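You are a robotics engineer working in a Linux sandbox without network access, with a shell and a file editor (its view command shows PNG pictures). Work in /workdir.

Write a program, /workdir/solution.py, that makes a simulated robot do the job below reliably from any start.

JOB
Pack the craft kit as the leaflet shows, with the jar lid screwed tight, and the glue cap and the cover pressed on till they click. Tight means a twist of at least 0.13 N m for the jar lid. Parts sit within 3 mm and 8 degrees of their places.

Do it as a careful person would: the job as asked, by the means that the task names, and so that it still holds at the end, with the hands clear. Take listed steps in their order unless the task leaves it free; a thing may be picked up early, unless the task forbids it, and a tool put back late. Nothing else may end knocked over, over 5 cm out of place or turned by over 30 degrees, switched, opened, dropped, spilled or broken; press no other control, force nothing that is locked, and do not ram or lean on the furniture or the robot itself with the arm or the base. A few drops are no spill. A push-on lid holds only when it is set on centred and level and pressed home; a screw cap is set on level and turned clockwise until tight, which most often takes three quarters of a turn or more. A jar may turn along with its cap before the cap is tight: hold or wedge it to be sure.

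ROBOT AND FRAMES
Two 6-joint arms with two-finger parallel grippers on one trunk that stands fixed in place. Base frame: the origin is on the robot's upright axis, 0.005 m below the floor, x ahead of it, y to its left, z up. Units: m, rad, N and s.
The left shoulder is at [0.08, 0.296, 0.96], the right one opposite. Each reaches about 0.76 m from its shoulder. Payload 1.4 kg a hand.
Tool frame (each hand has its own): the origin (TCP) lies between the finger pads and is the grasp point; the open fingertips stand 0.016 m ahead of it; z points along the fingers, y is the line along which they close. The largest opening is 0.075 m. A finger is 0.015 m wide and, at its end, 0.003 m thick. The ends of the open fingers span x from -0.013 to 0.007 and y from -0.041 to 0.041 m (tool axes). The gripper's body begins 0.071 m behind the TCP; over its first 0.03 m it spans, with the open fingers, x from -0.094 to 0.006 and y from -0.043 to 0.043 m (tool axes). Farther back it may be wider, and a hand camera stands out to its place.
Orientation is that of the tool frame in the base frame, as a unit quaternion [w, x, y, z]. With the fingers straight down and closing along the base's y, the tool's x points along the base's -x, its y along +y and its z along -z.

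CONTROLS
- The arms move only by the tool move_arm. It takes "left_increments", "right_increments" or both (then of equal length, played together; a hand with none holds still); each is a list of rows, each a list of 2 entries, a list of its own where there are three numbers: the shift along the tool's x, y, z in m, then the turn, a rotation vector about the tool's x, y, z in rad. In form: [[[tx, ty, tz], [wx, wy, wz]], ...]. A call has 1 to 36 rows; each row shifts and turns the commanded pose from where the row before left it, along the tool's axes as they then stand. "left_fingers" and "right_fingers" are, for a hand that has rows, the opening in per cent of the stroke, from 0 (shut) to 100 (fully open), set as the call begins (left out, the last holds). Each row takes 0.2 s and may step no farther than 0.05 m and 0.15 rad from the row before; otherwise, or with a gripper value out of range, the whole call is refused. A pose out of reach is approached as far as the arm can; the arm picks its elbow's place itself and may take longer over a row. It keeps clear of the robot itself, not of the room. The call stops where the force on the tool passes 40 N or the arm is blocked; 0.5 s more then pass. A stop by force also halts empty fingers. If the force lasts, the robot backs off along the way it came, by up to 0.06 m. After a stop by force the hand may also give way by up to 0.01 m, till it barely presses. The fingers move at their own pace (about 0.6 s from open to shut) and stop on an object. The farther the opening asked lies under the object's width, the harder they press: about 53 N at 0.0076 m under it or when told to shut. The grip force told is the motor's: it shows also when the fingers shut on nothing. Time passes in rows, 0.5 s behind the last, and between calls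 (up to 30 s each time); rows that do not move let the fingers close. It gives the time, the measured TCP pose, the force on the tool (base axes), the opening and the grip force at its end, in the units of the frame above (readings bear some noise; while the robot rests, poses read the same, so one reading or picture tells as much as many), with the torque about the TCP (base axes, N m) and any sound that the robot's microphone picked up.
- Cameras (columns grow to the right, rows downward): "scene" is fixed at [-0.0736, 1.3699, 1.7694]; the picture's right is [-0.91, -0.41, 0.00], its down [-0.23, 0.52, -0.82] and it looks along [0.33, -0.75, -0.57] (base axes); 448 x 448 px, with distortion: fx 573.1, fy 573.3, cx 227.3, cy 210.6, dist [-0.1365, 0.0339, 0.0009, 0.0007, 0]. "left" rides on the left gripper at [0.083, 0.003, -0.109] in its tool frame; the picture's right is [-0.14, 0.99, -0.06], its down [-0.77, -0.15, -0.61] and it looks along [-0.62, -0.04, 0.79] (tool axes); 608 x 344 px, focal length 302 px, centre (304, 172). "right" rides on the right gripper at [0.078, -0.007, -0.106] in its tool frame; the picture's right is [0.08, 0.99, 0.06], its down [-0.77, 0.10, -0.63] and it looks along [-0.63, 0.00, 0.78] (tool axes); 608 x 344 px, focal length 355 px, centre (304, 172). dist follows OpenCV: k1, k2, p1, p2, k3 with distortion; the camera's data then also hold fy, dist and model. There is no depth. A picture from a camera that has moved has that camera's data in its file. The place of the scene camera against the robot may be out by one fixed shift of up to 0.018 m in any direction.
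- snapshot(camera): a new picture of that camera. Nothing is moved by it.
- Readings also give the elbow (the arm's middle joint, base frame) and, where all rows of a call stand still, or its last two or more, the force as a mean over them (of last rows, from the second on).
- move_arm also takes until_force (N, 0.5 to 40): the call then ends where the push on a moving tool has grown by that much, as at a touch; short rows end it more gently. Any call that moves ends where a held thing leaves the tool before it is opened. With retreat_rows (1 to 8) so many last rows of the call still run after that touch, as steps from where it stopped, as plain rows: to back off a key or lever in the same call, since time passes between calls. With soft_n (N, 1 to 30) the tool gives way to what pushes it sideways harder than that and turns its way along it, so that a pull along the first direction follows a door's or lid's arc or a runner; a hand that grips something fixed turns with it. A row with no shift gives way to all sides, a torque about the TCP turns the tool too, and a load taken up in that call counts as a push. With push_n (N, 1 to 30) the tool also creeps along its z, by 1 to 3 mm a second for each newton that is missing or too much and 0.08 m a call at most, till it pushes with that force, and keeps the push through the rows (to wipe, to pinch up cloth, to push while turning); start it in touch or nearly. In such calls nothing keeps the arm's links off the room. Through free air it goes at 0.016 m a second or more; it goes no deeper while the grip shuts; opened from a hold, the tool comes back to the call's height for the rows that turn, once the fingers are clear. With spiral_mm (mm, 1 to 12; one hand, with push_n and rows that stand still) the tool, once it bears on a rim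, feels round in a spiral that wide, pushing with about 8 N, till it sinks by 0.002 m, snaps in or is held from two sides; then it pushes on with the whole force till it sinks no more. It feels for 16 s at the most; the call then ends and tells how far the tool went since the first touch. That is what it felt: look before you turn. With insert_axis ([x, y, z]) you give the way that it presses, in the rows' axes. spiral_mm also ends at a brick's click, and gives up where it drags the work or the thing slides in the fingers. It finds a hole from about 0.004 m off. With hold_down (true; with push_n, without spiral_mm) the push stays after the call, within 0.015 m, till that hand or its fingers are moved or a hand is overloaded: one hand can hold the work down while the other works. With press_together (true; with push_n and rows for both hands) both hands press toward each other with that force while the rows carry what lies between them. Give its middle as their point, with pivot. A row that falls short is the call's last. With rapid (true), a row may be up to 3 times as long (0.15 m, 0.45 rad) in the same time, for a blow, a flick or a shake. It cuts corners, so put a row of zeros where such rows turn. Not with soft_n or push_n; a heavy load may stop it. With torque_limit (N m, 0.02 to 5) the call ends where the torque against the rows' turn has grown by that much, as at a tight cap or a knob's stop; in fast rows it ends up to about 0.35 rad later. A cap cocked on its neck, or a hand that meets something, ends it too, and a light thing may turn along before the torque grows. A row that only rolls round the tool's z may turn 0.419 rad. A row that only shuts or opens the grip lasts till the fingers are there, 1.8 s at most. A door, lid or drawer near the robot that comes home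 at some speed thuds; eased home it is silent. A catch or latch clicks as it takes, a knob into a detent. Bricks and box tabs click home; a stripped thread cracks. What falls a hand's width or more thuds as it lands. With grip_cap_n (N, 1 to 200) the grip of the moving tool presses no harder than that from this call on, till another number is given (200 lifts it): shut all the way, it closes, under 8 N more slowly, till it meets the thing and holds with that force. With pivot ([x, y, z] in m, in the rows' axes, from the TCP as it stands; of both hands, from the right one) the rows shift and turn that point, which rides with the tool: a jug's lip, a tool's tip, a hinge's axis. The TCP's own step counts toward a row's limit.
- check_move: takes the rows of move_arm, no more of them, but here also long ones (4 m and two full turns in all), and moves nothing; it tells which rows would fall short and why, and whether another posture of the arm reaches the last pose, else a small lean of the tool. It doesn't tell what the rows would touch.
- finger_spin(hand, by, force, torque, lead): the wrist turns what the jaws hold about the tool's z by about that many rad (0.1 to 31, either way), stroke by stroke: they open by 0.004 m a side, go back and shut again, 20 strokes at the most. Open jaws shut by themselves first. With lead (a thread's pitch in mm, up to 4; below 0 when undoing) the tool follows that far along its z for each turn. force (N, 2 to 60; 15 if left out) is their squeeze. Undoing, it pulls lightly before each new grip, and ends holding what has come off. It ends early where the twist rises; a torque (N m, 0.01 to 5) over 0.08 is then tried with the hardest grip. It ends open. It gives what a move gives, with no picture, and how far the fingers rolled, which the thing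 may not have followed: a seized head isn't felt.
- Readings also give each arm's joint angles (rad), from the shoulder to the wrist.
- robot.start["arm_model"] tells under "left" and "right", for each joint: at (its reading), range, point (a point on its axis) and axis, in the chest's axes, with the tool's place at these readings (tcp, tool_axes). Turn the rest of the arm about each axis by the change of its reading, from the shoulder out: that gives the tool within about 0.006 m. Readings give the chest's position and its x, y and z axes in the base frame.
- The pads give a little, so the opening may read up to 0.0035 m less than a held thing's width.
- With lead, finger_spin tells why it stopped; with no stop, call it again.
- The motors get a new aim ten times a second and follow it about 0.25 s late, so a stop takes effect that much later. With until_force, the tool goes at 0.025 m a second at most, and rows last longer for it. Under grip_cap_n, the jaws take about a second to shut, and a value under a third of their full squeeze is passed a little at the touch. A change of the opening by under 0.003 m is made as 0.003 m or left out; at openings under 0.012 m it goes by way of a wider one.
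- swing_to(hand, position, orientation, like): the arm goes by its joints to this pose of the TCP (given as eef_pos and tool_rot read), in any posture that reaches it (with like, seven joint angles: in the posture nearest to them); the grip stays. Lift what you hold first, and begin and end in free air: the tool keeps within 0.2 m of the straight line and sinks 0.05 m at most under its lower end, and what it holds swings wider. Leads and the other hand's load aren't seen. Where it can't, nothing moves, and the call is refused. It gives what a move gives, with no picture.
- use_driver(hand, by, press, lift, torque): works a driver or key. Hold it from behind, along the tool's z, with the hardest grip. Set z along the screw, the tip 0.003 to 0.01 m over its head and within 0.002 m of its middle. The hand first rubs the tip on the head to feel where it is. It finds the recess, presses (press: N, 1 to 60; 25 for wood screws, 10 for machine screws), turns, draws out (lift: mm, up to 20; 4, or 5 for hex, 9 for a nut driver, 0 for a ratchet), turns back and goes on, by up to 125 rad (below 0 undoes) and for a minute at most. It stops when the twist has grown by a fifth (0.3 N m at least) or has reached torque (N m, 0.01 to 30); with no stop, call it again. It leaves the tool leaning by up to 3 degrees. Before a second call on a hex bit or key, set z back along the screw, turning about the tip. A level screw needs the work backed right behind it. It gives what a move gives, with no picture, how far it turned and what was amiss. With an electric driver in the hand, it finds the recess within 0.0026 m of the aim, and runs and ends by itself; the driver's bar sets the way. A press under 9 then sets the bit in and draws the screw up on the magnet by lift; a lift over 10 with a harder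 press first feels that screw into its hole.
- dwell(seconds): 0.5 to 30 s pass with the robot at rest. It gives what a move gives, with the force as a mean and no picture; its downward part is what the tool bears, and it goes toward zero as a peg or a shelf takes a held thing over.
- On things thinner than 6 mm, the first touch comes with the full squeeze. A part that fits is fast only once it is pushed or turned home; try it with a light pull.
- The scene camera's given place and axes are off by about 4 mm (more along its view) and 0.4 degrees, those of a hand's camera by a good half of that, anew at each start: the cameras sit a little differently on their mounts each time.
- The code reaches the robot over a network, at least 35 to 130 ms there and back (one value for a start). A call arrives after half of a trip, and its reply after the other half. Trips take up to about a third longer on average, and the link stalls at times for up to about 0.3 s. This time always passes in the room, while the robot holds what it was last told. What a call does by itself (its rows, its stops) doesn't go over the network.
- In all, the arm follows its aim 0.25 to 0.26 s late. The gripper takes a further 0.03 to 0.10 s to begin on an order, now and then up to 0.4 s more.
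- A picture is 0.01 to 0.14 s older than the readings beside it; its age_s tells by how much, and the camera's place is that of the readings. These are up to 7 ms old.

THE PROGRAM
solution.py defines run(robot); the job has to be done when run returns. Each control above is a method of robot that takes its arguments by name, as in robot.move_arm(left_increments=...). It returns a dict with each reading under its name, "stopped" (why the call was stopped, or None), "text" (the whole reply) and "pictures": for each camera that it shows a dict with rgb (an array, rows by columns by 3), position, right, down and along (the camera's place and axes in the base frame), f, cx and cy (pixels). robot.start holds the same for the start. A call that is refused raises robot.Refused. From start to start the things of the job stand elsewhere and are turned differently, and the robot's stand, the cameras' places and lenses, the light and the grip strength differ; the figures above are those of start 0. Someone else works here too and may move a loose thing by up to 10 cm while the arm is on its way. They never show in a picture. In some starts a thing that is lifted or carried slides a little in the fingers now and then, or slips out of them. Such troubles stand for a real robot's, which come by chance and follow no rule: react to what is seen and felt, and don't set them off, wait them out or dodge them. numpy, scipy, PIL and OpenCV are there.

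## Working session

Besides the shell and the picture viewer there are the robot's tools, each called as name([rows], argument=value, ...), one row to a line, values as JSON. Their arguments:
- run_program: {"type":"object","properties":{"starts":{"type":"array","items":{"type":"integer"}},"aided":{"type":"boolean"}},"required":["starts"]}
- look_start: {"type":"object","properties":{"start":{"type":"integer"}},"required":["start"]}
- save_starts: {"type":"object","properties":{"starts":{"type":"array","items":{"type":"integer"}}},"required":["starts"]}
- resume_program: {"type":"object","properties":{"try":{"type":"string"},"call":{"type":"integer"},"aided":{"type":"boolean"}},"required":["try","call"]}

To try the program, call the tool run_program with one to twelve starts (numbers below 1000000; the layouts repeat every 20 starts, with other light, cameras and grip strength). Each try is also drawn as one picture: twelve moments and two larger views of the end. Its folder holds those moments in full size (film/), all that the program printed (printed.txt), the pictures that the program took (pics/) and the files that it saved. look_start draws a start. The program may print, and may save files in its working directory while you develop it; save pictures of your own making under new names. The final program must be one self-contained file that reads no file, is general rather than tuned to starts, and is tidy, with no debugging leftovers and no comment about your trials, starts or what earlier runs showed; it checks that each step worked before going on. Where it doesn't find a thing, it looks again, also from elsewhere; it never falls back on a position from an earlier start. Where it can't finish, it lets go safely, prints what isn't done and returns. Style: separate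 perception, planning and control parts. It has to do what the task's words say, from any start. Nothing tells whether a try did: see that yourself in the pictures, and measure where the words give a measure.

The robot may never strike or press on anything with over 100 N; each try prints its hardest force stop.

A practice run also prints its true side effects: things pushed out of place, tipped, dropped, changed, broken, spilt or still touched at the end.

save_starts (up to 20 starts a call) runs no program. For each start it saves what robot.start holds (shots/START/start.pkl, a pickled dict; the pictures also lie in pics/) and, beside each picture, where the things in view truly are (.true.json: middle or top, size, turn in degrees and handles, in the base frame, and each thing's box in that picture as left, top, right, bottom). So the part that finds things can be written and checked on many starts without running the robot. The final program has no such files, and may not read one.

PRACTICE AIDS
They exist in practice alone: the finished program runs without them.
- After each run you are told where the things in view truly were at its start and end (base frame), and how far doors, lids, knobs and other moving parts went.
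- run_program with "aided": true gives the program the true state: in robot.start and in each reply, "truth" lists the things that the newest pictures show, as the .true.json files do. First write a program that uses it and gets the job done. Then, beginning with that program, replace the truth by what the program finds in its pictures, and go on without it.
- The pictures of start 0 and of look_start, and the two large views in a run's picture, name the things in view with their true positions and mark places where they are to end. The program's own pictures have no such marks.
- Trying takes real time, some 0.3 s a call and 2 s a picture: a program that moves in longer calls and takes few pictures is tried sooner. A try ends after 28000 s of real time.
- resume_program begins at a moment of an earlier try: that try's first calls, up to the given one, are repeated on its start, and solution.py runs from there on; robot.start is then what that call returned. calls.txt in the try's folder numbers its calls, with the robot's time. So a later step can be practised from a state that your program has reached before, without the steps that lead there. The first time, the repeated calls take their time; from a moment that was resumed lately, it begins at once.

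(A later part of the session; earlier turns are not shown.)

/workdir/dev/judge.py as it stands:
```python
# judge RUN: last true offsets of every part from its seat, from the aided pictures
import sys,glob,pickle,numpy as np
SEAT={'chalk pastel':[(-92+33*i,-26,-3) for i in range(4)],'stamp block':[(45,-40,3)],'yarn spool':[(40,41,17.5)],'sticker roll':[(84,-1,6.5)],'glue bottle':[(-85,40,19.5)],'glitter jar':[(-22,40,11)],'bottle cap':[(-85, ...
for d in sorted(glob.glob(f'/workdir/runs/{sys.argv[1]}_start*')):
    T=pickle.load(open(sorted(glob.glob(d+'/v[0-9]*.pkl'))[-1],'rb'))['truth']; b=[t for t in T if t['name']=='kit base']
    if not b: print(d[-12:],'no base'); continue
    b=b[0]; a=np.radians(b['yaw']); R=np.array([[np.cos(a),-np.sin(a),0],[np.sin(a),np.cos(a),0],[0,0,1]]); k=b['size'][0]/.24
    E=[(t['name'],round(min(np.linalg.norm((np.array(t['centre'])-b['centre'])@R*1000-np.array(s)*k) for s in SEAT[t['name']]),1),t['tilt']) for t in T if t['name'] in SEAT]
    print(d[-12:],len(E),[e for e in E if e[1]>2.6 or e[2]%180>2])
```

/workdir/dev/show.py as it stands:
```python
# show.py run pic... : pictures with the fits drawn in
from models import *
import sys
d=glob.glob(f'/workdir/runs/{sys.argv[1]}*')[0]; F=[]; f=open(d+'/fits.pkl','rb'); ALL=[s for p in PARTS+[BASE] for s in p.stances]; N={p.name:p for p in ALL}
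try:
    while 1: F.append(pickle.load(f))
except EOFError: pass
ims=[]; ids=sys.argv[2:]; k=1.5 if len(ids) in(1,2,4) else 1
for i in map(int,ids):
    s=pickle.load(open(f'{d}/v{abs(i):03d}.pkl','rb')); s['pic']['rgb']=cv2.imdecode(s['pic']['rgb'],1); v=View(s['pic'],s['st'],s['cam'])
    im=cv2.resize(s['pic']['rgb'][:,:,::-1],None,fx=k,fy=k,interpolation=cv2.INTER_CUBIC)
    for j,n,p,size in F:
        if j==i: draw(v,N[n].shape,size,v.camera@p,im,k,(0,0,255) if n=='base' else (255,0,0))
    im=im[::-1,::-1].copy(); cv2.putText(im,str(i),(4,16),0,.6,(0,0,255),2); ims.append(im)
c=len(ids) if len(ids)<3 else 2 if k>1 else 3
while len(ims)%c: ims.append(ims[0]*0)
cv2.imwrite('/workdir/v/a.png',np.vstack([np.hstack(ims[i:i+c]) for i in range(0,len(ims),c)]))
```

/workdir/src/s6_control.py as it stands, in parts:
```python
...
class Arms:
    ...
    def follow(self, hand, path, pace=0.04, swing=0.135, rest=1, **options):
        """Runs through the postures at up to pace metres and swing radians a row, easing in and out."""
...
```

run_program(starts=[263,264,265,266,267,268,269,270,271,272,273,274], aided=true)

```text
start 263: the program ran to its end; ended at 845 s after 525 calls; force stops 0; side effects: none; picture: runs/060_start263/film.png
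truly, at the start (base frame, m): kit base middle [0.554, -0.046, 0.751], turned -105.0 degrees; chalk pastel middle [0.544, 0.186, 0.738], turned -51.0 degrees; chalk pastel middle [0.772, 0.232, 0.738], turned 174.0 degrees; chalk pastel middle [0.36, 0.039, 0.738], turned 139.0 degrees; chalk pastel middle [0.415, -0.063, 0.738], turned 1.0 degrees; glue bottle middle [0.466, 0.218, 0.76], turned 70.0 degrees; glitter jar middle [0.389, 0.314, 0.752], turned -26.0 degrees; yarn spool middle [0.455, 0.042, 0.751], turned -99.0 degrees; sticker roll middle [0.384, 0.173, 0.741], turned -115.0 degrees; stamp block middle [0.602, 0.125, 0.744], turned -82.0 degrees; bottle cap middle [0.413, -0.215, 0.741], turned 177.0 degrees; jar lid middle [0.572, 0.293, 0.736], turned 102.0 degrees; kit cover middle [0.548, -0.411, 0.779], turned -13.0 degrees; neptune ball middle [0.468, 0.659, 0.759], turned -66.0 degrees; saturn ball middle [0.553, 0.554, 0.761], turned -93.0 degrees; jupiter ball middle [0.638, 0.549, 0.766], turned -93.0 degrees
truly, at the end (base frame, m): kit base middle [0.374, 0.019, 0.751], turned -93.0 degrees; chalk pastel middle [0.353, 0.107, 0.748], turned -93.0 degrees; chalk pastel middle [0.352, 0.076, 0.748], turned -93.0 degrees; chalk pastel middle [0.351, 0.045, 0.748], turned -93.0 degrees; chalk pastel middle [0.349, 0.013, 0.748], turned -93.0 degrees; glue bottle middle [0.416, 0.098, 0.769], turned 54.0 degrees; glitter jar middle [0.412, 0.038, 0.761], turned -37.0 degrees; yarn spool middle [0.41, -0.021, 0.767], turned -115.0 degrees; sticker roll middle [0.369, -0.06, 0.757], turned 166.0 degrees; stamp block middle [0.334, -0.021, 0.753], turned 177.0 degrees; bottle cap middle [0.416, 0.098, 0.793], turned -157.0 degrees; jar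 lid middle [0.412, 0.038, 0.779], turned 49.0 degrees; kit cover middle [0.374, 0.019, 0.784], turned 87.0 degrees

start 264: the program ran to its end; ended at 921 s after 587 calls; force stops 0; side effects: none; picture: runs/060_start264/film.png
truly, at the start (base frame, m): kit base middle [0.613, 0.11, 0.765], turned 10.0 degrees; chalk pastel middle [0.658, 0.359, 0.753], turned -168.0 degrees; chalk pastel middle [0.521, 0.261, 0.753], turned 99.0 degrees; chalk pastel middle [0.431, 0.078, 0.753], turned -91.0 degrees; chalk pastel middle [0.395, 0.152, 0.753], turned 123.0 degrees; glue bottle middle [0.597, 0.229, 0.774], turned -161.0 degrees; glitter jar middle [0.436, 0.26, 0.766], turned -138.0 degrees; yarn spool middle [0.559, -0.446, 0.766], turned -168.0 degrees; sticker roll middle [0.414, -0.141, 0.755], turned 144.0 degrees; stamp block middle [0.465, 0.362, 0.759], turned -171.0 degrees; bottle cap middle [0.446, 0.181, 0.755], turned -48.0 degrees; jar lid middle [0.512, -0.159, 0.751], turned 85.0 degrees; kit cover middle [0.631, -0.259, 0.794], turned -62.0 degrees; venus ball middle [0.456, 0.593, 0.771], turned -99.0 degrees; neptune ball middle [0.487, 0.65, 0.774], turned -98.0 degrees; saturn ball middle [0.537, 0.561, 0.775], turned -88.0 degrees
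truly, at the end (base frame, m): kit base middle [0.438, 0.026, 0.765], turned 0.0 degrees; chalk pastel middle [0.351, 0.003, 0.763], turned 0.0 degrees; chalk pastel middle [0.383, 0.002, 0.763], turned 0.0 degrees; chalk pastel middle [0.414, 0.002, 0.763], turned 180.0 degrees; chalk pastel middle [0.445, 0.002, 0.763], turned 0.0 degrees; glue bottle middle [0.358, 0.065, 0.784], turned 176.0 degrees; glitter jar middle [0.417, 0.064, 0.776], turned 70.0 degrees; yarn spool middle [0.475, 0.064, 0.782], turned -131.0 degrees; sticker roll middle [0.517, 0.024, 0.772], turned 163.0 degrees; stamp block middle [0.481, -0.011, 0.768], turned 180.0 degrees; bottle cap middle [0.358, 0.065, 0.808], turned -67.0 degrees; jar lid middle [0.417, 0.064, 0.794], turned 10.0 degrees; kit cover middle [0.438, 0.026, 0.799], turned 0.0 degrees
the jar lid isn't where it was
the jar lid isn't where it was

start 265: the program ran to its end; ended at 856 s after 544 calls; force stops 0; side effects: none; picture: runs/060_start265/film.png
truly, at the start (base frame, m): kit base middle [0.503, -0.013, 0.752], turned -167.0 degrees; chalk pastel middle [0.327, 0.002, 0.74], turned 116.0 degrees; chalk pastel middle [0.429, -0.195, 0.74], turned -124.0 degrees; chalk pastel middle [0.343, 0.072, 0.74], turned -122.0 degrees; chalk pastel middle [0.299, 0.201, 0.74], turned 121.0 degrees; glue bottle middle [0.387, 0.363, 0.761], turned 113.0 degrees; glitter jar middle [0.646, -0.13, 0.753], turned 131.0 degrees; yarn spool middle [0.627, 0.141, 0.752], turned 134.0 degrees; sticker roll middle [0.533, 0.372, 0.742], turned -45.0 degrees; stamp block middle [0.422, 0.1, 0.745], turned 132.0 degrees; bottle cap middle [0.531, -0.225, 0.742], turned -46.0 degrees; jar lid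 middle [0.497, -0.134, 0.738], turned -4.0 degrees; kit cover middle [0.602, -0.323, 0.781], turned -137.0 degrees
truly, at the end (base frame, m): kit base middle [0.398, -0.036, 0.752], turned -168.0 degrees; chalk pastel middle [0.478, 0.006, 0.749], turned 12.0 degrees; chalk pastel middle [0.447, -0.001, 0.749], turned 12.0 degrees; chalk pastel middle [0.417, -0.007, 0.749], turned -168.0 degrees; chalk pastel middle [0.386, -0.014, 0.749], turned 12.0 degrees; glue bottle middle [0.485, -0.057, 0.771], turned 63.0 degrees; glitter jar middle [0.426, -0.07, 0.763], turned 114.0 degrees; yarn spool middle [0.369, -0.082, 0.769], turned 80.0 degrees; sticker roll middle [0.32, -0.051, 0.758], turned -125.0 degrees; stamp block middle [0.347, -0.008, 0.755], turned -168.0 degrees; bottle cap middle [0.485, -0.057, 0.795], turned -30.0 degrees; jar lid middle [0.426, -0.07, 0.781], turned -145.0 degrees; kit cover middle [0.398, -0.036, 0.786], turned -168.0 degrees

start 266: the program ran to its end; ended at 821 s after 534 calls; force stops 0; side effects: none; picture: runs/060_start266/film.png
truly, at the start (base frame, m): kit base middle [0.497, 0.026, 0.767], turned -136.0 degrees; chalk pastel middle [0.522, 0.196, 0.755], turned 6.0 degrees; chalk pastel middle [0.388, 0.413, 0.755], turned -123.0 degrees; chalk pastel middle [0.361, 0.239, 0.755], turned 172.0 degrees; chalk pastel middle [0.287, -0.067, 0.755], turned -83.0 degrees; glue bottle middle [0.362, -0.269, 0.776], turned 129.0 degrees; glitter jar middle [0.347, 0.14, 0.768], turned -109.0 degrees; yarn spool middle [0.608, 0.163, 0.768], turned 56.0 degrees; sticker roll middle [0.406, -0.213, 0.757], turned -19.0 degrees; stamp block middle [0.591, 0.311, 0.761], turned -56.0 degrees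; bottle cap middle [0.46, 0.188, 0.757], turned -178.0 degrees; jar lid middle [0.267, 0.385, 0.753], turned 83.0 degrees; kit cover middle [0.564, -0.295, 0.795], turned 141.0 degrees; leaflet middle [0.747, 0.161, 0.88], turned -86.0 degrees
truly, at the end (base frame, m): kit base middle [0.363, -0.043, 0.767], turned -112.0 degrees; chalk pastel middle [0.373, 0.045, 0.764], turned 68.0 degrees; chalk pastel middle [0.362, 0.016, 0.764], turned -112.0 degrees; chalk pastel middle [0.35, -0.012, 0.764], turned -112.0 degrees; chalk pastel middle [0.339, -0.041, 0.764], turned -112.0 degrees; glue bottle middle [0.427, 0.016, 0.785], turned -162.0 degrees; glitter jar middle [0.405, -0.038, 0.777], turned -169.0 degrees; yarn spool middle [0.384, -0.091, 0.783], turned 3.0 degrees; sticker roll middle [0.333, -0.114, 0.773], turned 72.0 degrees; stamp block middle [0.313, -0.069, 0.77], turned 158.0 degrees; bottle cap middle [0.427, 0.016, 0.809], turned 133.0 degrees; jar lid middle [0.405, -0.038, 0.795], turned -129.0 degrees; kit cover middle [0.363, -0.043, 0.8], turned -112.0 degrees
stopped in row 7 (right hand): the held thing left the tool; the commanded pose is now the measured one

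start 267: the program ran to its end; ended at 1081 s after 650 calls; force stops 0; side effects: none; picture: runs/060_start267/film.png
truly, at the start (base frame, m): kit base middle [0.481, 0.108, 0.753], turned 118.0 degrees; chalk pastel middle [0.421, 0.299, 0.741], turned 169.0 degrees; chalk pastel middle [0.624, 0.021, 0.741], turned -36.0 degrees; chalk pastel middle [0.33, 0.29, 0.741], turned 49.0 degrees; glue bottle middle [0.404, -0.096, 0.763], turned -102.0 degrees; glitter jar middle [0.303, 0.053, 0.754], turned -116.0 degrees; yarn spool middle [0.291, 0.179, 0.754], turned -110.0 degrees; sticker roll middle [0.544, 0.351, 0.743], turned -66.0 degrees; stamp block middle [0.558, 0.255, 0.747], turned -150.0 degrees; bottle cap middle [0.534, -0.111, 0.743], turned -7.0 degrees; jar lid middle [0.654, -0.097, 0.739], turned -171.0 degrees; kit cover middle [0.767, -0.321, 0.783], turned 121.0 degrees
truly, at the end (base frame, m): kit base middle [0.418, 0.053, 0.753], turned 93.0 degrees; chalk pastel middle [0.448, -0.035, 0.75], turned 93.0 degrees; chalk pastel middle [0.446, -0.003, 0.751], turned -87.0 degrees; chalk pastel middle [0.445, 0.029, 0.751], turned -88.0 degrees; chalk pastel middle [0.443, 0.06, 0.751], turned 92.0 degrees; glue bottle middle [0.383, -0.031, 0.772], turned -99.0 degrees; glitter jar middle [0.38, 0.03, 0.764], turned 149.0 degrees; yarn spool middle [0.377, 0.091, 0.771], turned -114.0 degrees; sticker roll middle [0.415, 0.134, 0.76], turned -123.0 degrees; stamp block middle [0.454, 0.098, 0.756], turned -178.0 degrees; bottle cap middle [0.383, -0.031, 0.797], turned 10.0 degrees; jar lid middle [0.38, 0.03, 0.783], turned -104.0 degrees; kit cover middle [0.418, 0.053, 0.788], turned 92.0 degrees
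the cover didn't come along
the cover didn't come along
the cover didn't come along
the cover didn't come along

start 268: the program ran to its end; ended at 810 s after 523 calls; force stops 0; side effects: none; picture: runs/060_start268/film.png
truly, at the start (base frame, m): kit base middle [0.503, -0.023, 0.757], turned 168.0 degrees; chalk pastel middle [0.306, 0.157, 0.744], turned -162.0 degrees; chalk pastel middle [0.567, 0.191, 0.744], turned -142.0 degrees; chalk pastel middle [0.407, -0.262, 0.744], turned -117.0 degrees; chalk pastel middle [0.468, 0.386, 0.744], turned -4.0 degrees; glue bottle middle [0.479, 0.139, 0.767], turned -164.0 degrees; yarn spool middle [0.572, 0.082, 0.758], turned 97.0 degrees; sticker roll middle [0.668, 0.281, 0.747], turned 55.0 degrees; stamp block middle [0.309, 0.048, 0.75], turned -71.0 degrees; bottle cap middle [0.4, -0.306, 0.747], turned -30.0 degrees; jar lid middle [0.632, 0.2, 0.742], turned -96.0 degrees; kit cover middle [0.596, -0.358, 0.788], turned 131.0 degrees; venus ball middle [0.395, 0.639, 0.762], turned -116.0 degrees; saturn ball middle [0.459, 0.648, 0.766], turned -122.0 degrees; neptune ball middle [0.372, 0.715, 0.765], turned -61.0 degrees; earth ball middle [0.517, 0.678, 0.763], turned -77.0 degrees
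truly, at the end (base frame, m): kit base middle [0.429, -0.007, 0.757], turned 158.0 degrees; chalk pastel middle [0.523, -0.016, 0.754], turned 158.0 degrees; chalk pastel middle [0.493, -0.005, 0.754], turned -22.0 degrees; chalk pastel middle [0.462, 0.007, 0.754], turned -22.0 degrees; chalk pastel middle [0.432, 0.019, 0.754], turned 158.0 degrees; glue bottle middle [0.493, -0.075, 0.777], turned 172.0 degrees; glitter jar middle [0.434, -0.053, 0.768], turned -76.0 degrees; yarn spool middle [0.377, -0.029, 0.775], turned 67.0 degrees; sticker roll middle [0.352, 0.025, 0.764], turned 4.0 degrees; stamp block middle [0.402, 0.046, 0.76], turned -22.0 degrees; bottle cap middle [0.493, -0.075, 0.802], turned -4.0 degrees; jar lid middle [0.434, -0.053, 0.787], turned 73.0 degrees; kit cover middle [0.429, -0.007, 0.793], turned 158.0 degrees

start 269: the program ran to its end; ended at 891 s after 571 calls; force stops 0; side effects: none; picture: runs/060_start269/film.png
truly, at the start (base frame, m): kit base middle [0.566, 0.092, 0.755], turned -93.0 degrees; chalk pastel middle [0.46, -0.1, 0.742], turned -180.0 degrees; chalk pastel middle [0.509, 0.262, 0.742], turned 179.0 degrees; chalk pastel middle [0.35, -0.044, 0.742], turned -72.0 degrees; chalk pastel middle [0.703, 0.172, 0.742], turned -157.0 degrees; glue bottle middle [0.458, 0.108, 0.764], turned -84.0 degrees; glitter jar middle [0.475, 0.315, 0.756], turned 70.0 degrees; yarn spool middle [0.452, 0.198, 0.755], turned -25.0 degrees; sticker roll middle [0.692, 0.349, 0.745], turned 176.0 degrees; stamp block middle [0.437, -0.017, 0.748], turned 172.0 degrees; bottle cap middle [0.371, 0.459, 0.745], turned 105.0 degrees; jar lid middle [0.593, 0.482, 0.74], turned -100.0 degrees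; kit cover middle [0.605, -0.267, 0.785], turned 137.0 degrees; venus ball middle [0.376, 0.731, 0.76], turned -51.0 degrees; saturn ball middle [0.435, 0.71, 0.764], turned -67.0 degrees; neptune ball middle [0.343, 0.783, 0.763], turned -48.0 degrees
truly, at the end (base frame, m): kit base middle [0.379, 0.057, 0.755], turned -91.0 degrees; chalk pastel middle [0.355, 0.146, 0.752], turned -91.0 degrees; chalk pastel middle [0.354, 0.114, 0.752], turned 89.0 degrees; chalk pastel middle [0.355, 0.082, 0.752], turned -91.0 degrees; chalk pastel middle [0.354, 0.05, 0.752], turned -91.0 degrees; glue bottle middle [0.419, 0.139, 0.774], turned -93.0 degrees; glitter jar middle [0.418, 0.078, 0.766], turned 41.0 degrees; yarn spool middle [0.418, 0.017, 0.772], turned -78.0 degrees; sticker roll middle [0.378, -0.025, 0.761], turned 75.0 degrees; stamp block middle [0.34, 0.014, 0.758], turned 89.0 degrees; bottle cap middle [0.419, 0.139, 0.799], turned 73.0 degrees; jar lid middle [0.418, 0.078, 0.785], turned 118.0 degrees; kit cover middle [0.379, 0.057, 0.79], turned -91.0 degrees

start 270: the program ran to its end; ended at 860 s after 579 calls; force stops 0; side effects: none; picture: runs/060_start270/film.png
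truly, at the start (base frame, m): kit base middle [0.517, -0.05, 0.762], turned -91.0 degrees; chalk pastel middle [0.369, -0.134, 0.75], turned 132.0 degrees; chalk pastel middle [0.333, -0.265, 0.75], turned -46.0 degrees; chalk pastel middle [0.486, 0.182, 0.75], turned 173.0 degrees; chalk pastel middle [0.635, -0.148, 0.75], turned -28.0 degrees; glue bottle middle [0.386, -0.432, 0.772], turned 36.0 degrees; glitter jar middle [0.646, -0.056, 0.763], turned -103.0 degrees; yarn spool middle [0.406, 0.261, 0.763], turned -49.0 degrees; sticker roll middle [0.357, -0.062, 0.752], turned 43.0 degrees; stamp block middle [0.417, 0.079, 0.756], turned 46.0 degrees; bottle cap middle [0.431, -0.273, 0.752], turned 143.0 degrees; jar lid middle [0.343, 0.035, 0.748], turned 124.0 degrees; kit cover middle [0.623, -0.411, 0.792], turned -122.0 degrees
truly, at the end (base frame, m): kit base middle [0.459, -0.273, 0.762], turned -104.0 degrees; chalk pastel middle [0.456, -0.181, 0.76], turned 76.0 degrees; chalk pastel middle [0.448, -0.212, 0.76], turned -104.0 degrees; chalk pastel middle [0.44, -0.243, 0.76], turned 76.0 degrees; chalk pastel middle [0.433, -0.273, 0.76], turned -104.0 degrees; glue bottle middle [0.516, -0.203, 0.781], turned 18.0 degrees; glitter jar middle [0.501, -0.262, 0.773], turned 168.0 degrees; yarn spool middle [0.487, -0.321, 0.779], turned -100.0 degrees; sticker roll middle [0.438, -0.351, 0.769], turned -92.0 degrees; stamp block middle [0.411, -0.305, 0.765], turned -14.0 degrees; bottle cap middle [0.516, -0.203, 0.806], turned 147.0 degrees; jar lid middle [0.501, -0.262, 0.792], turned -146.0 degrees; kit cover middle [0.459, -0.273, 0.797], turned -104.0 degrees
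stopped in row 10 (right hand): the held thing left the tool; the commanded pose is now the measured one

start 271: the program ran to its end; ended at 876 s after 543 calls; force stops 0; side effects: none; picture: runs/060_start271/film.png
truly, at the start (base frame, m): kit base middle [0.492, -0.108, 0.758], turned -96.0 degrees; chalk pastel middle [0.581, 0.105, 0.745], turned -8.0 degrees; chalk pastel middle [0.68, -0.034, 0.745], turned 81.0 degrees; chalk pastel middle [0.409, 0.105, 0.745], turned -175.0 degrees; chalk pastel middle [0.343, -0.44, 0.745], turned 157.0 degrees; glue bottle middle [0.488, 0.13, 0.767], turned 30.0 degrees; glitter jar middle [0.527, -0.304, 0.759], turned 40.0 degrees; yarn spool middle [0.501, 0.228, 0.758], turned 24.0 degrees; sticker roll middle [0.328, -0.007, 0.747], turned 90.0 degrees; stamp block middle [0.336, 0.084, 0.751], turned 148.0 degrees; bottle cap middle [0.618, 0.213, 0.747], turned -84.0 degrees; jar lid middle [0.347, -0.193, 0.743], turned 52.0 degrees; kit cover middle [0.532, -0.473, 0.788], turned 169.0 degrees; venus ball middle [0.408, 0.556, 0.763], turned -89.0 degrees; neptune ball middle [0.423, 0.615, 0.765], turned -95.0 degrees; mercury ball middle [0.466, 0.581, 0.761], turned -100.0 degrees
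truly, at the end (base frame, m): kit base middle [0.412, -0.15, 0.758], turned -97.0 degrees; chalk pastel middle [0.398, -0.057, 0.755], turned -97.0 degrees; chalk pastel middle [0.394, -0.09, 0.755], turned 83.0 degrees; chalk pastel middle [0.39, -0.122, 0.755], turned 83.0 degrees; chalk pastel middle [0.386, -0.154, 0.755], turned -97.0 degrees; glue bottle middle [0.462, -0.072, 0.777], turned 6.0 degrees; glitter jar middle [0.454, -0.133, 0.769], turned -7.0 degrees; yarn spool middle [0.447, -0.194, 0.775], turned -2.0 degrees; sticker roll middle [0.401, -0.233, 0.764], turned 13.0 degrees; stamp block middle [0.368, -0.19, 0.761], turned 83.0 degrees; bottle cap middle [0.462, -0.072, 0.803], turned 173.0 degrees; jar lid middle [0.454, -0.133, 0.788], turned -65.0 degrees; kit cover middle [0.412, -0.15, 0.793], turned -97.0 degrees; venus ball middle [0.408, 0.556, 0.763], turned -89.0 degrees; saturn ball middle [0.484, 0.511, 0.767], turned -90.0 degrees
the spool isn't where it was

start 272: the program ran to its end; ended at 776 s after 495 calls; force stops 0; side effects: none; picture: runs/060_start272/film.png
truly, at the start (base frame, m): kit base middle [0.462, -0.082, 0.768], turned -94.0 degrees; chalk pastel middle [0.323, -0.348, 0.756], turned -103.0 degrees; chalk pastel middle [0.597, -0.133, 0.756], turned 115.0 degrees; chalk pastel middle [0.474, -0.286, 0.756], turned 84.0 degrees; glue bottle middle [0.611, -0.296, 0.777], turned 109.0 degrees; glitter jar middle [0.337, -0.213, 0.769], turned 169.0 degrees; sticker roll middle [0.613, 0.052, 0.758], turned -138.0 degrees; stamp block middle [0.302, 0.038, 0.761], turned 143.0 degrees; bottle cap middle [0.342, -0.046, 0.758], turned -63.0 degrees; jar lid middle [0.408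, 0.195, 0.754], turned 52.0 degrees; kit cover middle [0.496, -0.453, 0.796], turned -110.0 degrees
truly, at the end (base frame, m): kit base middle [0.384, -0.082, 0.768], turned -107.0 degrees; chalk pastel middle [0.387, 0.006, 0.765], turned -107.0 degrees; chalk pastel middle [0.378, -0.023, 0.765], turned 73.0 degrees; chalk pastel middle [0.368, -0.053, 0.765], turned 73.0 degrees; chalk pastel middle [0.359, -0.082, 0.765], turned 73.0 degrees; glue bottle middle [0.444, -0.018, 0.786], turned 141.0 degrees; glitter jar middle [0.426, -0.074, 0.778], turned 46.0 degrees; yarn spool middle [0.409, -0.129, 0.784], turned -175.0 degrees; sticker roll middle [0.359, -0.156, 0.774], turned -103.0 degrees; stamp block middle [0.336, -0.112, 0.77], turned 163.0 degrees; bottle cap middle [0.444, -0.018, 0.81], turned -94.0 degrees; jar lid middle [0.426, -0.074, 0.796], turned -23.0 degrees; kit cover middle [0.384, -0.082, 0.801], turned -107.0 degrees; venus ball middle [0.414, 0.429, 0.774], turned -88.0 degrees; neptune ball middle [0.473, 0.447, 0.776], turned -129.0 degrees; saturn ball middle [0.538, 0.405, 0.778], turned -120.0 degrees
stopped in row 6 (right hand): the held thing left the tool; the commanded pose is now the measured one

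start 273: the program ran to its end; ended at 836 s after 541 calls; force stops 0; side effects: none; picture: runs/060_start273/film.png
truly, at the start (base frame, m): kit base middle [0.538, -0.159, 0.767], turned -89.0 degrees; chalk pastel middle [0.374, 0.12, 0.755], turned -151.0 degrees; chalk pastel middle [0.339, 0.187, 0.755], turned 169.0 degrees; chalk pastel middle [0.601, 0.073, 0.755], turned -99.0 degrees; chalk pastel middle [0.271, 0.03, 0.755], turned -94.0 degrees; glue bottle middle [0.499, 0.077, 0.776], turned 171.0 degrees; glitter jar middle [0.669, -0.013, 0.768], turned -9.0 degrees; yarn spool middle [0.219, -0.343, 0.767], turned -147.0 degrees; sticker roll middle [0.366, -0.042, 0.757], turned 152.0 degrees; stamp block middle [0.31, -0.182, 0.761], turned 3.0 degrees; bottle cap middle [0.392, -0.172, 0.757], turned -6.0 degrees; jar lid middle [0.22, -0.449, 0.753], turned 52.0 degrees; kit cover middle [0.461, -0.484, 0.795], turned -27.0 degrees; venus ball middle [0.308, 0.426, 0.773], turned -122.0 degrees; saturn ball middle [0.379, 0.384, 0.777], turned -82.0 degrees; neptune ball middle [0.343, 0.524, 0.776], turned -95.0 degrees
truly, at the end (base frame, m): kit base middle [0.419, -0.181, 0.767], turned -75.0 degrees; chalk pastel middle [0.374, -0.105, 0.764], turned 105.0 degrees; chalk pastel middle [0.382, -0.135, 0.764], turned 105.0 degrees; chalk pastel middle [0.39, -0.164, 0.764], turned -75.0 degrees; chalk pastel middle [0.398, -0.194, 0.764], turned -75.0 degrees; glue bottle middle [0.435, -0.095, 0.785], turned 144.0 degrees; glitter jar middle [0.45, -0.152, 0.777], turned -64.0 degrees; yarn spool middle [0.465, -0.207, 0.783], turned -161.0 degrees; sticker roll middle [0.438, -0.256, 0.773], turned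 19.0 degrees; stamp block middle [0.395, -0.231, 0.77], turned 15.0 degrees; bottle cap middle [0.435, -0.095, 0.809], turned 5.0 degrees; jar lid middle [0.45, -0.152, 0.795], turned -63.0 degrees; kit cover middle [0.419, -0.181, 0.8], turned 105.0 degrees; neptune ball middle [0.343, 0.524, 0.776], turned -95.0 degrees; mercury ball middle [0.432, 0.495, 0.771], turned -73.0 degrees; earth ball middle [0.485, 0.464, 0.774], turned -91.0 degrees
the orange chalk has moved

start 274: the program ran to its end; ended at 1071 s after 679 calls; force stops 0; side effects: none; picture: runs/060_start274/film.png
truly, at the start (base frame, m): kit base middle [0.523, 0.056, 0.764], turned -79.0 degrees; chalk pastel middle [0.697, 0.106, 0.751], turned 3.0 degrees; chalk pastel middle [0.486, -0.156, 0.751], turned -30.0 degrees; chalk pastel middle [0.671, 0.267, 0.751], turned 14.0 degrees; chalk pastel middle [0.443, 0.333, 0.751], turned -59.0 degrees; glue bottle middle [0.365, 0.337, 0.773], turned -33.0 degrees; glitter jar middle [0.482, 0.202, 0.765], turned -79.0 degrees; yarn spool middle [0.385, 0.199, 0.764], turned -137.0 degrees; sticker roll middle [0.546, 0.275, 0.753], turned -34.0 degrees; stamp block middle [0.503, -0.348, 0.757], turned -153.0 degrees; bottle cap middle [0.373, 0.103, 0.753], turned -172.0 degrees; jar lid middle [0.713, 0.019, 0.749], turned -48.0 degrees; kit cover middle [0.684, -0.294, 0.793], turned -69.0 degrees
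truly, at the end (base frame, m): kit base middle [0.412, 0.023, 0.764], turned -78.0 degrees; chalk pastel middle [0.369, 0.106, 0.761], turned -79.0 degrees; chalk pastel middle [0.376, 0.074, 0.761], turned -78.0 degrees; chalk pastel middle [0.382, 0.043, 0.761], turned -78.0 degrees; chalk pastel middle [0.389, 0.011, 0.761], turned -78.0 degrees; glue bottle middle [0.433, 0.114, 0.783], turned -14.0 degrees; glitter jar middle [0.451, 0.036, 0.778], turned -153.0 degrees; yarn spool middle [0.46, -0.008, 0.781], turned -156.0 degrees; sticker roll middle [0.427, -0.057, 0.77], turned -92.0 degrees; stamp block middle [0.383, -0.028, 0.767], turned -78.0 degrees; bottle cap middle [0.433, 0.114, 0.808], turned -149.0 degrees; jar lid middle [0.44, 0.054, 0.772], turned -151.0 degrees; kit cover middle [0.684, -0.294, 0.793], turned -69.0 degrees
stopped in row 4 (left hand): the force on the tool changed by as much as was asked; the commanded pose now lies on the row's line, as far along as the tool got
the hand doesn't get to its place
the jar lid isn't where it was
the jar lid isn't where it was
the jar lid isn't in its seat
the jar lid has moved
the jar lid has moved
the jar lid has moved
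the jar lid isn't in its seat
the jar lid has moved
```

```bash
cd /workdir && W=150 dev/summ 060 | head -90; python dev/judge.py 060 | tail -12; grep -n "^MOVE\|SETBACK" runs/060_start274/log.txt | tail -32 | cut -c1-140
```

```text
== 060_start263 moves 23 gauges 50 sunk 13
298: DOUBT yellow chalk False TRUE [-31.4  -0.5] z[ 0.5 14.5] tilt0 yaw0.0
1325:END [] cpu106
== 060_start264 moves 23 gauges 54 sunk 13
1039:SETBACK the jar lid isn't where it was
1061:SETBACK the jar lid isn't where it was
1528:END [] cpu114
== 060_start265 moves 20 gauges 57 sunk 14
1435:END [] cpu100
== 060_start266 moves 22 gauges 52 sunk 13
704:  !#259 move r n16 t371.4 [ 426.1 -164.5  836.6] F [-1.2 -0.8 -0.7] Mz 0.0 o 0.0  stopped in row 7 (right hand): the held thing left the tool; the
705:SETBACK stopped in row 7 (right hand): the held thing left the tool; the commanded pose is now the measured one
717: DOUBT glue bottle False TRUE [289.8  69.5] z[-14.3  19.7] tilt90 yaw277.0
1391:END [] cpu105
== 060_start267 moves 30 gauges 52 sunk 14
1370:SETBACK the cover didn't come along 0
1388:SETBACK the cover didn't come along 0
1408:SETBACK the cover didn't come along 0
1428:SETBACK the cover didn't come along 0
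1609:END [] cpu117
== 060_start268 moves 21 gauges 49 sunk 13
1245: DOUBT sticker roll False TRUE [-0.3  0.2] z[ 0.1 20.1] tilt0 yaw-154.0
1336:END [] cpu96
== 060_start269 moves 25 gauges 48 sunk 13
1606:END [] cpu105
== 060_start270 moves 24 gauges 49 sunk 13
940:  !#348 move r n14 t495.4 [429.9 -77.5 824.6] F [1.5 0.8 0.4] Mz 0.03 o 0.0042  stopped in row 10 (right hand): the held thing left the tool; the 
941:SETBACK stopped in row 10 (right hand): the held thing left the tool; the commanded pose is now the measured one
949: DOUBT glitter jar False TRUE [-194.   -62.2] z[-9.7 31.3] tilt0 yaw22.0
955: DOUBT glitter jar False TRUE [-194.   -62.2] z[-9.7 31.3] tilt0 yaw22.0
1581:END [] cpu104
== 060_start271 moves 22 gauges 47 sunk 13
517:SETBACK the spool isn't where it was
1285:END [] cpu101
== 060_start272 moves 21 gauges 46 sunk 13
1284:  !#454 move r n32 t706.6 [ 521.9 -437.6  950.1] F [-2.8  1.6 -1. ] Mz 0.03 o 0.0  stopped in row 6 (right hand): the held thing left the tool; t
1285:SETBACK stopped in row 6 (right hand): the held thing left the tool; the commanded pose is now the measured one
1389:END [] cpu99
== 060_start273 moves 22 gauges 57 sunk 15
109:SETBACK the orange chalk has moved
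1717:END [] cpu110
== 060_start274 moves 26 gauges 51 sunk 15
1103:SETBACK the hand doesn't get to its place
1106:  !#435 move l n7 t631.5 [454.5  40.4 819.4] F [ 3.3 -2.9 -1.3] Mz 0.01 o 0.0356  left hand out of reach, approached as far as the arm can: row 3
1136:  !#438 move l n14 t637.2 [481.6 219.4 795.2] F [ 6.6 -0.9  2.5] Mz -0.01 o 0.0353 {'until_force': 22} stopped in row 4 (left hand): the force on
1137:SETBACK stopped in row 4 (left hand): the force on the tool changed by as much as was asked; the commanded pose now lies on the row's line, as fa
1191:SETBACK the jar lid isn't where it was
1241:SETBACK the jar lid isn't where it was
1416: DOUBT jar lid False TRUE [ 0.6 -0.6] z[-34.2 -17.2] tilt171 yaw-82.0
1423: DOUBT jar lid False TRUE [ 0.6 -0.6] z[-34.2 -17.2] tilt171 yaw-82.0
1429: DOUBT jar lid False TRUE [ 0.6 -0.6] z[-34.2 -17.2] tilt171 yaw-82.0
1436: DOUBT jar lid False TRUE [ 0.6 -0.6] z[-34.2 -17.2] tilt171 yaw-82.0
1437:SETBACK the jar lid isn't in its seat
1452:SETBACK the jar lid has moved
1499:SETBACK the jar lid has moved
1507:SETBACK the jar lid has moved
1627: DOUBT jar lid False TRUE [-4.2 -2.1] z[-37.2   7.8] tilt105 yaw-75.0
1634: DOUBT jar lid False TRUE [-4.2 -2.1] z[-37.2   7.8] tilt105 yaw-75.0
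1640: DOUBT jar lid False TRUE [-4.2 -2.1] z[-37.2   7.8] tilt105 yaw-75.0
1647: DOUBT jar lid False TRUE [-4.2 -2.1] z[-37.2   7.8] tilt105 yaw-75.0
1648:SETBACK the jar lid isn't in its seat
1667:SETBACK the jar lid has moved
1671:END ['jar lid', 'cover'] cpu162
060_start263 12 []
060_start264 12 []
060_start265 12 []
060_start266 12 []
060_start267 12 []
060_start268 12 []
060_start269 12 []
060_start270 12 []
060_start271 12 []
060_start272 12 []
060_start273 12 []
060_start274 12 [('glitter jar', np.float64(17.4), 104), ('jar lid', np.float64(22.4), 104), ('kit cover', np.float64(417.7), 0)]
238:MOVE @118 yellow chalk seat right lean7 w15 cost0.1 [ 484.6 -149.4] [364.1  93.9] cpu57
298:MOVE @142 grey chalk relay left lean34 w66 cost2.3 [665.3 280. ] [425. 250.] cpu59
337:MOVE @161 grey chalk seat left lean0 w15 cost0.3 [431.3 248.2] [369.5  60.9] cpu61
394:MOVE @179 pink chalk seat left lean14 w15 cost0.9 [432.8 344.3] [374.8  29.7] cpu63
454:MOVE @206 stamp seat right lean0 w30 cost0.1 [ 505.  -342.3] [368.   -8.9] cpu65
519:MOVE @233 spool seat left lean7 w34 cost0.0 [377.7 208.1] [444.5   8.7] cpu67
620:MOVE @260 sticker roll seat left lean7 w42 cost0.1 [537.  285.5] [412.8 -40.3] cpu70
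701:MOVE @297 glue bottle seat left lean0 w26 cost0.1 [357.1 346.3] [423.1 128.9] cpu73
757:MOVE @319 glitter jar seat left lean0 w36 cost0.0 [473.9 210.7] [434.1  70. ] cpu75
908:MOVE @344 glue cap seat left lean0 w17 cost0.0 [374.3 272.1] [424.  131.1] cpu79
961:MOVE @370 jar lid drag left lean59 wNone cost5.4 [710.3  31.9] [636.4  62.4] cpu86
979:MOVE @382 jar lid relay left lean34 w37 cost1.3 [629.5  63.5] [475. 225.] cpu88
1013:MOVE @399 jar lid seat left lean0 w37 cost0.0 [484.5 223.6] [432.3  70.9] cpu89
1103:SETBACK the hand doesn't get to its place
1137:SETBACK stopped in row 4 (left hand): the force on the tool changed by as much as was asked; the commanded pose now lies on the row's l
1184:MOVE @479 jar lid seat left lean0 w37 cost0.0 [484.4 249.8] [442.9  60.8] cpu108
1191:SETBACK the jar lid isn't where it was
1201:MOVE @489 lying jar lid relay left lean9 w37 cost1.1 [467.2 222.3] [484.4 217.7] cpu114
1235:MOVE @508 jar lid seat left lean0 w37 cost0.0 [483.7 213.9] [442.3  61.8] cpu115
1241:SETBACK the jar lid isn't where it was
1289:MOVE @551 jar lid seat left lean0 w37 cost0.0 [458.2 222.1] [441.9  61.6] cpu133
1437:SETBACK the jar lid isn't in its seat
1447:MOVE @591 jar lid seat left lean0 w37 cost0.3 [441.9  63.7] [441.5  61.1] cpu139
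1452:SETBACK the jar lid has moved
1489:MOVE @628 jar lid seat left lean0 w37 cost0.4 [441.1  57.1] [441.9  61.4] cpu154
1499:SETBACK the jar lid has moved
1502:MOVE @635 jar lid seat left lean0 w37 cost0.8 [442.8  54.3] [441.2  61. ] cpu155
1507:SETBACK the jar lid has moved
1510:MOVE @639 jar lid seat left lean0 w37 cost0.7 [444.   57.4] [441.3  61. ] cpu155
1648:SETBACK the jar lid isn't in its seat
1658:MOVE @672 jar lid seat left lean0 w37 cost1.0 [439.6  62.9] [439.8  60.9] cpu161
1667:SETBACK the jar lid has moved
```

```bash
cd /workdir && dev/ctx 060_start274 '1013,1145' 'lid' | cut -c1-140
```

```text
MOVE @399 jar lid seat left lean0 w37 cost0.0 [484.5 223.6] [432.3 70.9] cpu89
 #400 move l n11 t592.0 [488.9 211.9 785.7] F [0. 0.6 1.5] Mz 0.01 o 0.0525 
 fit 139 jar lid q0.84 c0.95 sh1.00 n119 [ 0.3 -1.8 0.3 0.1 -0. 0. ]
 #402 move l n2 t593.2 [489.8 210.4 773.6] F [-2. 0. -0.4] Mz -0.02 o 0.0525 
 #403 move l n2 t594.1 [490.9 210.8 775.7] F [ 1.4 -0.4 -1.3] Mz 0.02 o 0.0525 
 fit 140 jar lid q0.81 c0.95 sh1.00 n120 [ 0.9 0.3 1. 0.1 -0.1 0. ]
 #405 move l n7 t596.4 [492.6 210.7 763.2] F [-1. -0.1 1.7] Mz -0.01 o 0.0525 uf 
 #406 move l n3 t597.5 [491.2 210.2 762.3] F [ 0.9 -0.2 -0.5] Mz -0.03 o 0.0525 uf 
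 #407 move l n3 t599.5 [492.2 209.9 763. ] F [-0.6 0.3 0. ] Mz 0.0 o 0.0356 {'grip_cap_n': 25} 
 fit 141 jar lid q0.79 c0.79 sh0.64 n77 [ 0.9 -0.3 1.7 -0. -0. -0. ]
 fit 141 jar lid q0.79 c0.79 sh0.64 n77 [-0. -0. 0. -0. -0. -0.]
 #409 move l n8 t601.7 [490.5 210.1 786.6] F [ 3.4 0.1 -2.1] Mz -0.01 o 0.0356 
 fit 142 jar lid q0.80 c0.87 sh0.63 n76 [-0. -0. 0. -0. -0. -0.]
 fit 142 jar lid q0.80 c0.87 sh0.63 n76 [ 0. -0.1 -0.1 -0. -0.1 -0. ]
 #411 move l n14 t605.2 [432.6 59.5 833.3] F [ 0.2 -0.3 1.1] Mz -0.01 o 0.0356 
 fit 143 jar lid q0.82 c0.94 sh0.66 n78 [ 0.1 -0. -0.1 -0. -0. 0. ]
 fit 143 jar lid q0.82 c0.94 sh0.65 n78 [ 0.3 -0.1 -0.4 -0.2 -0.3 0. ]
 gauge [-1.5 3. 28. -0.2 -0.2 0. ] TRUE [-2.5 -0.1] z[27.7 38.7] tilt0 yaw27.0
 #413 move l n7 t607.5 [433.7 55.6 817.7] F [-4. 3.4 0. ] Mz -0.03 o 0.0356 uf 
 #414 move l n2 t608.5 [435.9 55.7 817.5] F [-4.5 2.4 0.9] Mz 0.01 o 0.0356 uf 
 #415 move l n2 t609.4 [434.1 55.3 817.4] F [ 2.8 -1.2 0.1] Mz 0.0 o 0.0356 uf 
 #416 move l n2 t610.4 [434.5 56.1 817.6] F [ 1.3 -0.5 0.2] Mz -0.04 o 0.0356 uf 
 fit 144 jar lid q0.82 c0.91 sh0.66 n78 [ 0.1 0. -0. -0. -0. -0. ]
 fit 144 jar lid q0.82 c0.91 sh0.65 n78 [ 0.2 -0.1 -0.2 -0.2 -0.3 -0. ]
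 gauge [ 0.4 0.4 11.6 0.2 -0.1 -0. ] TRUE [0.8 1.4] z[10.8 22.8] tilt0 yaw27.0
 #418 move l n8 t612.9 [432.1 56.9 809.9] F [-0.5 -0.2 4. ] Mz 0.04 o 0.0356 
 fit 145 jar lid q0.77 c0.88 sh0.62 n74 [-0.7 0.6 2.2 -0. -0. 0. ]
 fit 145 jar lid q0.79 c0.88 sh0.63 n76 [-0.3 0.4 1.6 -0.5 -0.7 0. ]
 gaugeS [-3.2 2.8 7. 0.1 0.3 -0. ] TRUE [-1.8 -2.2] z[ 3.8 17.8] tilt4 yaw26.0
 #420 move l n5 t614.8 [433.5 57.3 817.5] F [-1.8 0.6 -1. ] Mz 0.02 o 0.0356 
 fit 146 jar lid q0.78 c0.89 sh0.62 n74 [-0. 0.1 0.1 -0. -0. 0. ]
 fit 146 jar lid q0.78 c0.89 sh0.62 n75 [ 0.4 -0.2 -0.5 -0.5 -0.7 0. ]
 gauge [-2.1 1.8 13.2 -0.2 0.2 0. ] TRUE [-0.7 -1.4] z[ 9.8 23.8] tilt5 yaw26.0
 #422 move l n2 t616.0 [435.5 55.1 816.6] F [-5.7 3.4 -0.2] Mz 0.03 o 0.0356 uf 
 fit 147 jar lid q0.78 c0.89 sh0.62 n74 [-0.1 -0.1 0. -0. -0. 0. ]
 fit 147 jar lid q0.79 c0.89 sh0.62 n75 [ 0.2 -0.2 -0.3 -0.3 -0.4 0. ]
 gauge [ 0.8 0.2 13.3 -0. 0.2 -0. ] TRUE [0.8 1.4] z[ 9.8 23.8] tilt5 yaw26.0
 #424 move l n2 t617.3 [434.5 54.3 815.6] F [-1.2 2.3 -1.2] Mz -0.01 o 0.0356 uf 
 fit 148 jar lid q0.78 c0.88 sh0.62 n74 [-0. 0. 0. -0. -0. 0.]
 fit 148 jar lid q0.79 c0.88 sh0.63 n76 [ 0.3 -0.1 -0.3 -0.4 -0.5 0. ]
 gauge [-0.3 0.7 12.1 -0. -0.2 0. ] TRUE [0.6 0.4] z[ 7.8 22.8] tilt5 yaw26.0
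 #426 move l n8 t619.7 [428.9 57.3 809.5] F [-4. 2.4 8.5] Mz -0.04 o 0.0356 
 fit 149 jar lid q0.54 c0.91 sh0.61 n73 [-1.1 0.7 3. -0. -0.1 -0. ]
 fit 149 jar lid q0.78 c0.93 sh0.66 n77 [ 1.3 -0.9 -0.6 -4.5 -6.4 -0. ]
 gaugeS [-4.5 3.2 6.5 -5.5 -8.3 -0. ] TRUE [-4.1 -3.9] z[ 1.8 20.8] tilt11 yaw26.0
 #428 move l n5 t621.7 [429.3 57.6 810.8] F [-4.9 3.7 2.3] Mz -0.01 o 0.0356 
 #429 move l n5 t623.3 [432.5 54.8 815.4] F [ 3.1 -1.4 -0.9] Mz -0.02 o 0.0356 
 fit 150 jar lid q0.84 c0.95 sh0.69 n79 [ 0.2 -0.1 -0.2 -0. -0. 0. ]
 fit 150 jar lid q0.84 c0.95 sh0.69 n79 [ 0.2 -0.1 -0.4 -0.2 -0.3 -0. ]
 gauge [-1.5 1.2 9.1 -6.1 -9. -0. ] TRUE [-2.4 -1.6] z[ 4.8 24.8] tilt12 yaw27.0
 #431 move l n8 t625.7 [448.3 45.3 811.9] F [ 3.4 -2.8 8.2] Mz -0.03 o 0.0356 uf 
 #432 move l n5 t627.3 [460.8 37.4 810.9] F [-5.7 4.9 17.3] Mz 0.02 o 0.0356 uf 
SETBACK the hand doesn't get to its place
 #433 move l n5 t628.8 [461.7 36.7 812.9] F [ 2.3 -0.5 8.5] Mz -0.03 o 0.0356 
 #434 move l n5 t630.4 [457.3 39. 813.7] F [ 3.3 -1.6 1.9] Mz 0.04 o 0.0356 
 !#435 move l n7 t631.5 [454.5 40.4 819.4] F [ 3.3 -2.9 -1.3] Mz 0.01 o 0.0356 left hand out of reach, approached as far as the ar
 #436 move l n12 t634.6 [472. 221.9 795. ] F [-2.1 0.8 6.3] Mz -0.01 o 0.0356 
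 fit 151 jar lid q0.78 c0.92 sh0.68 n78 [-0.3 -0. 1.3 0. 0. -0. ]
 fit 151 jar lid q0.85 c0.92 sh0.68 n78 [ 0.1 -0. 0.9 -0.8 -3.6 -0.1]
 !#438 move l n14 t637.2 [481.6 219.4 795.2] F [ 6.6 -0.9 2.5] Mz -0.01 o 0.0353 uf stopped in row 4 (left hand): the force on the
SETBACK stopped in row 4 (left hand): the force on the tool changed by as much as was asked; the commanded pose now lies on the ro
 #439 move l n2 t638.3 [483. 219. 795.3] F [-5.6 1.4 0.3] Mz 0.04 o 0.0525 
 #440 move l n8 t640.5 [521.8 212.3 823.5] F [-6.1 1.3 -1.1] Mz 0.01 o 0.0525 
 #441 move l n18 t644.8 [479.7 170.6 939. ] F [ 3.4 -1.7 1. ] Mz 0.03 o 0.0026 
 #443 move l n31 t651.6 [519.2 252.4 935.3] F [ 2. -0.6 0.9] Mz 0.01 o 0.0026 
 FIND {'jar lid': None, 'lying jar lid': None, 'upturned jar lid': None}
```

```bash
cd /workdir && grep -n "JOINT_LIMITS" -A3 src/s0_common.py | head -50; cd dev; cat > t_.py <<'E'
from data import *
np.set_printoptions(suppress=True,precision=3,linewidth=200)
f=open('/workdir/runs/060_start274/follow.pkl','rb')
try:
    while 1:
        h,j0,tg,sl,n,sl2,j1,push,load,rest=pickle.load(f)
        if 409<n<441: print(n+1,tg,j1-tg,round(load,1))
except EOFError: pass
E
python t_.py; python show.py 060_start274 144 145 148 149 150 151
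```

```text
111:JOINT_LIMITS = np.array([[-1.6, -1.2, 0.12, -1.52, -1.45, -2.03], [1.6, 2.0, 2.7, 1.52, 1.45, 2.03]])
112-JOINT_STIFFNESS = np.array([250, 380, 300, 25, 20, 9])
113-
114-
--
142:def limited(joints, least_elbow=JOINT_LIMITS[0, 2]):
143-    """The nearest postures within the joints' limits; an arm that is too straight draws back along its length."""
144-    bend = np.maximum(least_elbow - joints[..., 2:3], 0)
145:    return np.clip(joints + bend * [0, -0.5, 1, -0.5, 0, 0], *JOINT_LIMITS)
146-
147-
148-def give(hand, joints):
411 [-0.566  0.923  0.818  1.119 -0.034  0.036] [ 0.003 -0.009  0.021 -0.014 -0.002  0.004] 1.1
413 [-0.568  0.952  0.837  1.074 -0.036  0.035] [-0.001 -0.003  0.     0.001 -0.001 -0.001] 0.0
414 [-0.568  0.952  0.837  1.075 -0.036  0.035] [-0.001  0.004 -0.011  0.004  0.006  0.001] 0.9
415 [-0.568  0.954  0.834  1.076 -0.034  0.035] [-0.001  0.002 -0.006  0.006 -0.002 -0.   ] 0.1
416 [-0.568  0.954  0.833  1.077 -0.036  0.035] [-0.     0.003 -0.007  0.007  0.004 -0.002] 0.2
418 [-0.569  0.967  0.844  1.056 -0.035  0.034] [ 0.001 -0.008  0.011  0.002 -0.004  0.001] 4.0
420 [-0.567  0.946  0.835  1.089 -0.039  0.035] [ 0.002  0.003  0.006 -0.013 -0.001  0.   ] -1.0
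422 [-0.567  0.963  0.821  1.081 -0.036  0.033] [-0.001  0.002 -0.008  0.007 -0.     0.002] -0.2
424 [-0.57   0.962  0.827  1.076 -0.034  0.032] [-0.001 -0.002  0.     0.    -0.001  0.001] -1.2
426 [-0.572  0.979  0.831  1.056 -0.036  0.033] [-0.002 -0.003 -0.004  0.036  0.007 -0.004] 8.5
429 [-0.573  0.965  0.815  1.114 -0.029  0.03 ] [-0.001  0.005 -0.003 -0.017 -0.002  0.001] -0.9
431 [-0.577  1.352  0.12   1.52  -0.025  0.029] [-0.    -0.061  0.097 -0.055  0.007 -0.002] 7.4
432 [-0.577  1.35   0.12   1.52  -0.024  0.029] [ 0.002 -0.002 -0.025 -0.043  0.002 -0.001] 18.6
435 [-0.574  1.281  0.12   1.52  -0.025  0.029] [ 0.001  0.019  0.044 -0.045 -0.006 -0.001] -2.1
436 [-0.196  1.276  0.391  1.405 -0.019  0.023] [ 0.006 -0.034  0.05   0.059  0.02  -0.002] 6.6
440 [-0.192  1.263  0.223  1.52   0.003  0.023] [ 0.002  0.016 -0.034 -0.046  0.    -0.001] 0.2
441 [-0.2    0.509  1.14   1.103  0.    -1.8  ] [-0.001  0.033 -0.077  0.114 -0.002  0.007] 1.0
```

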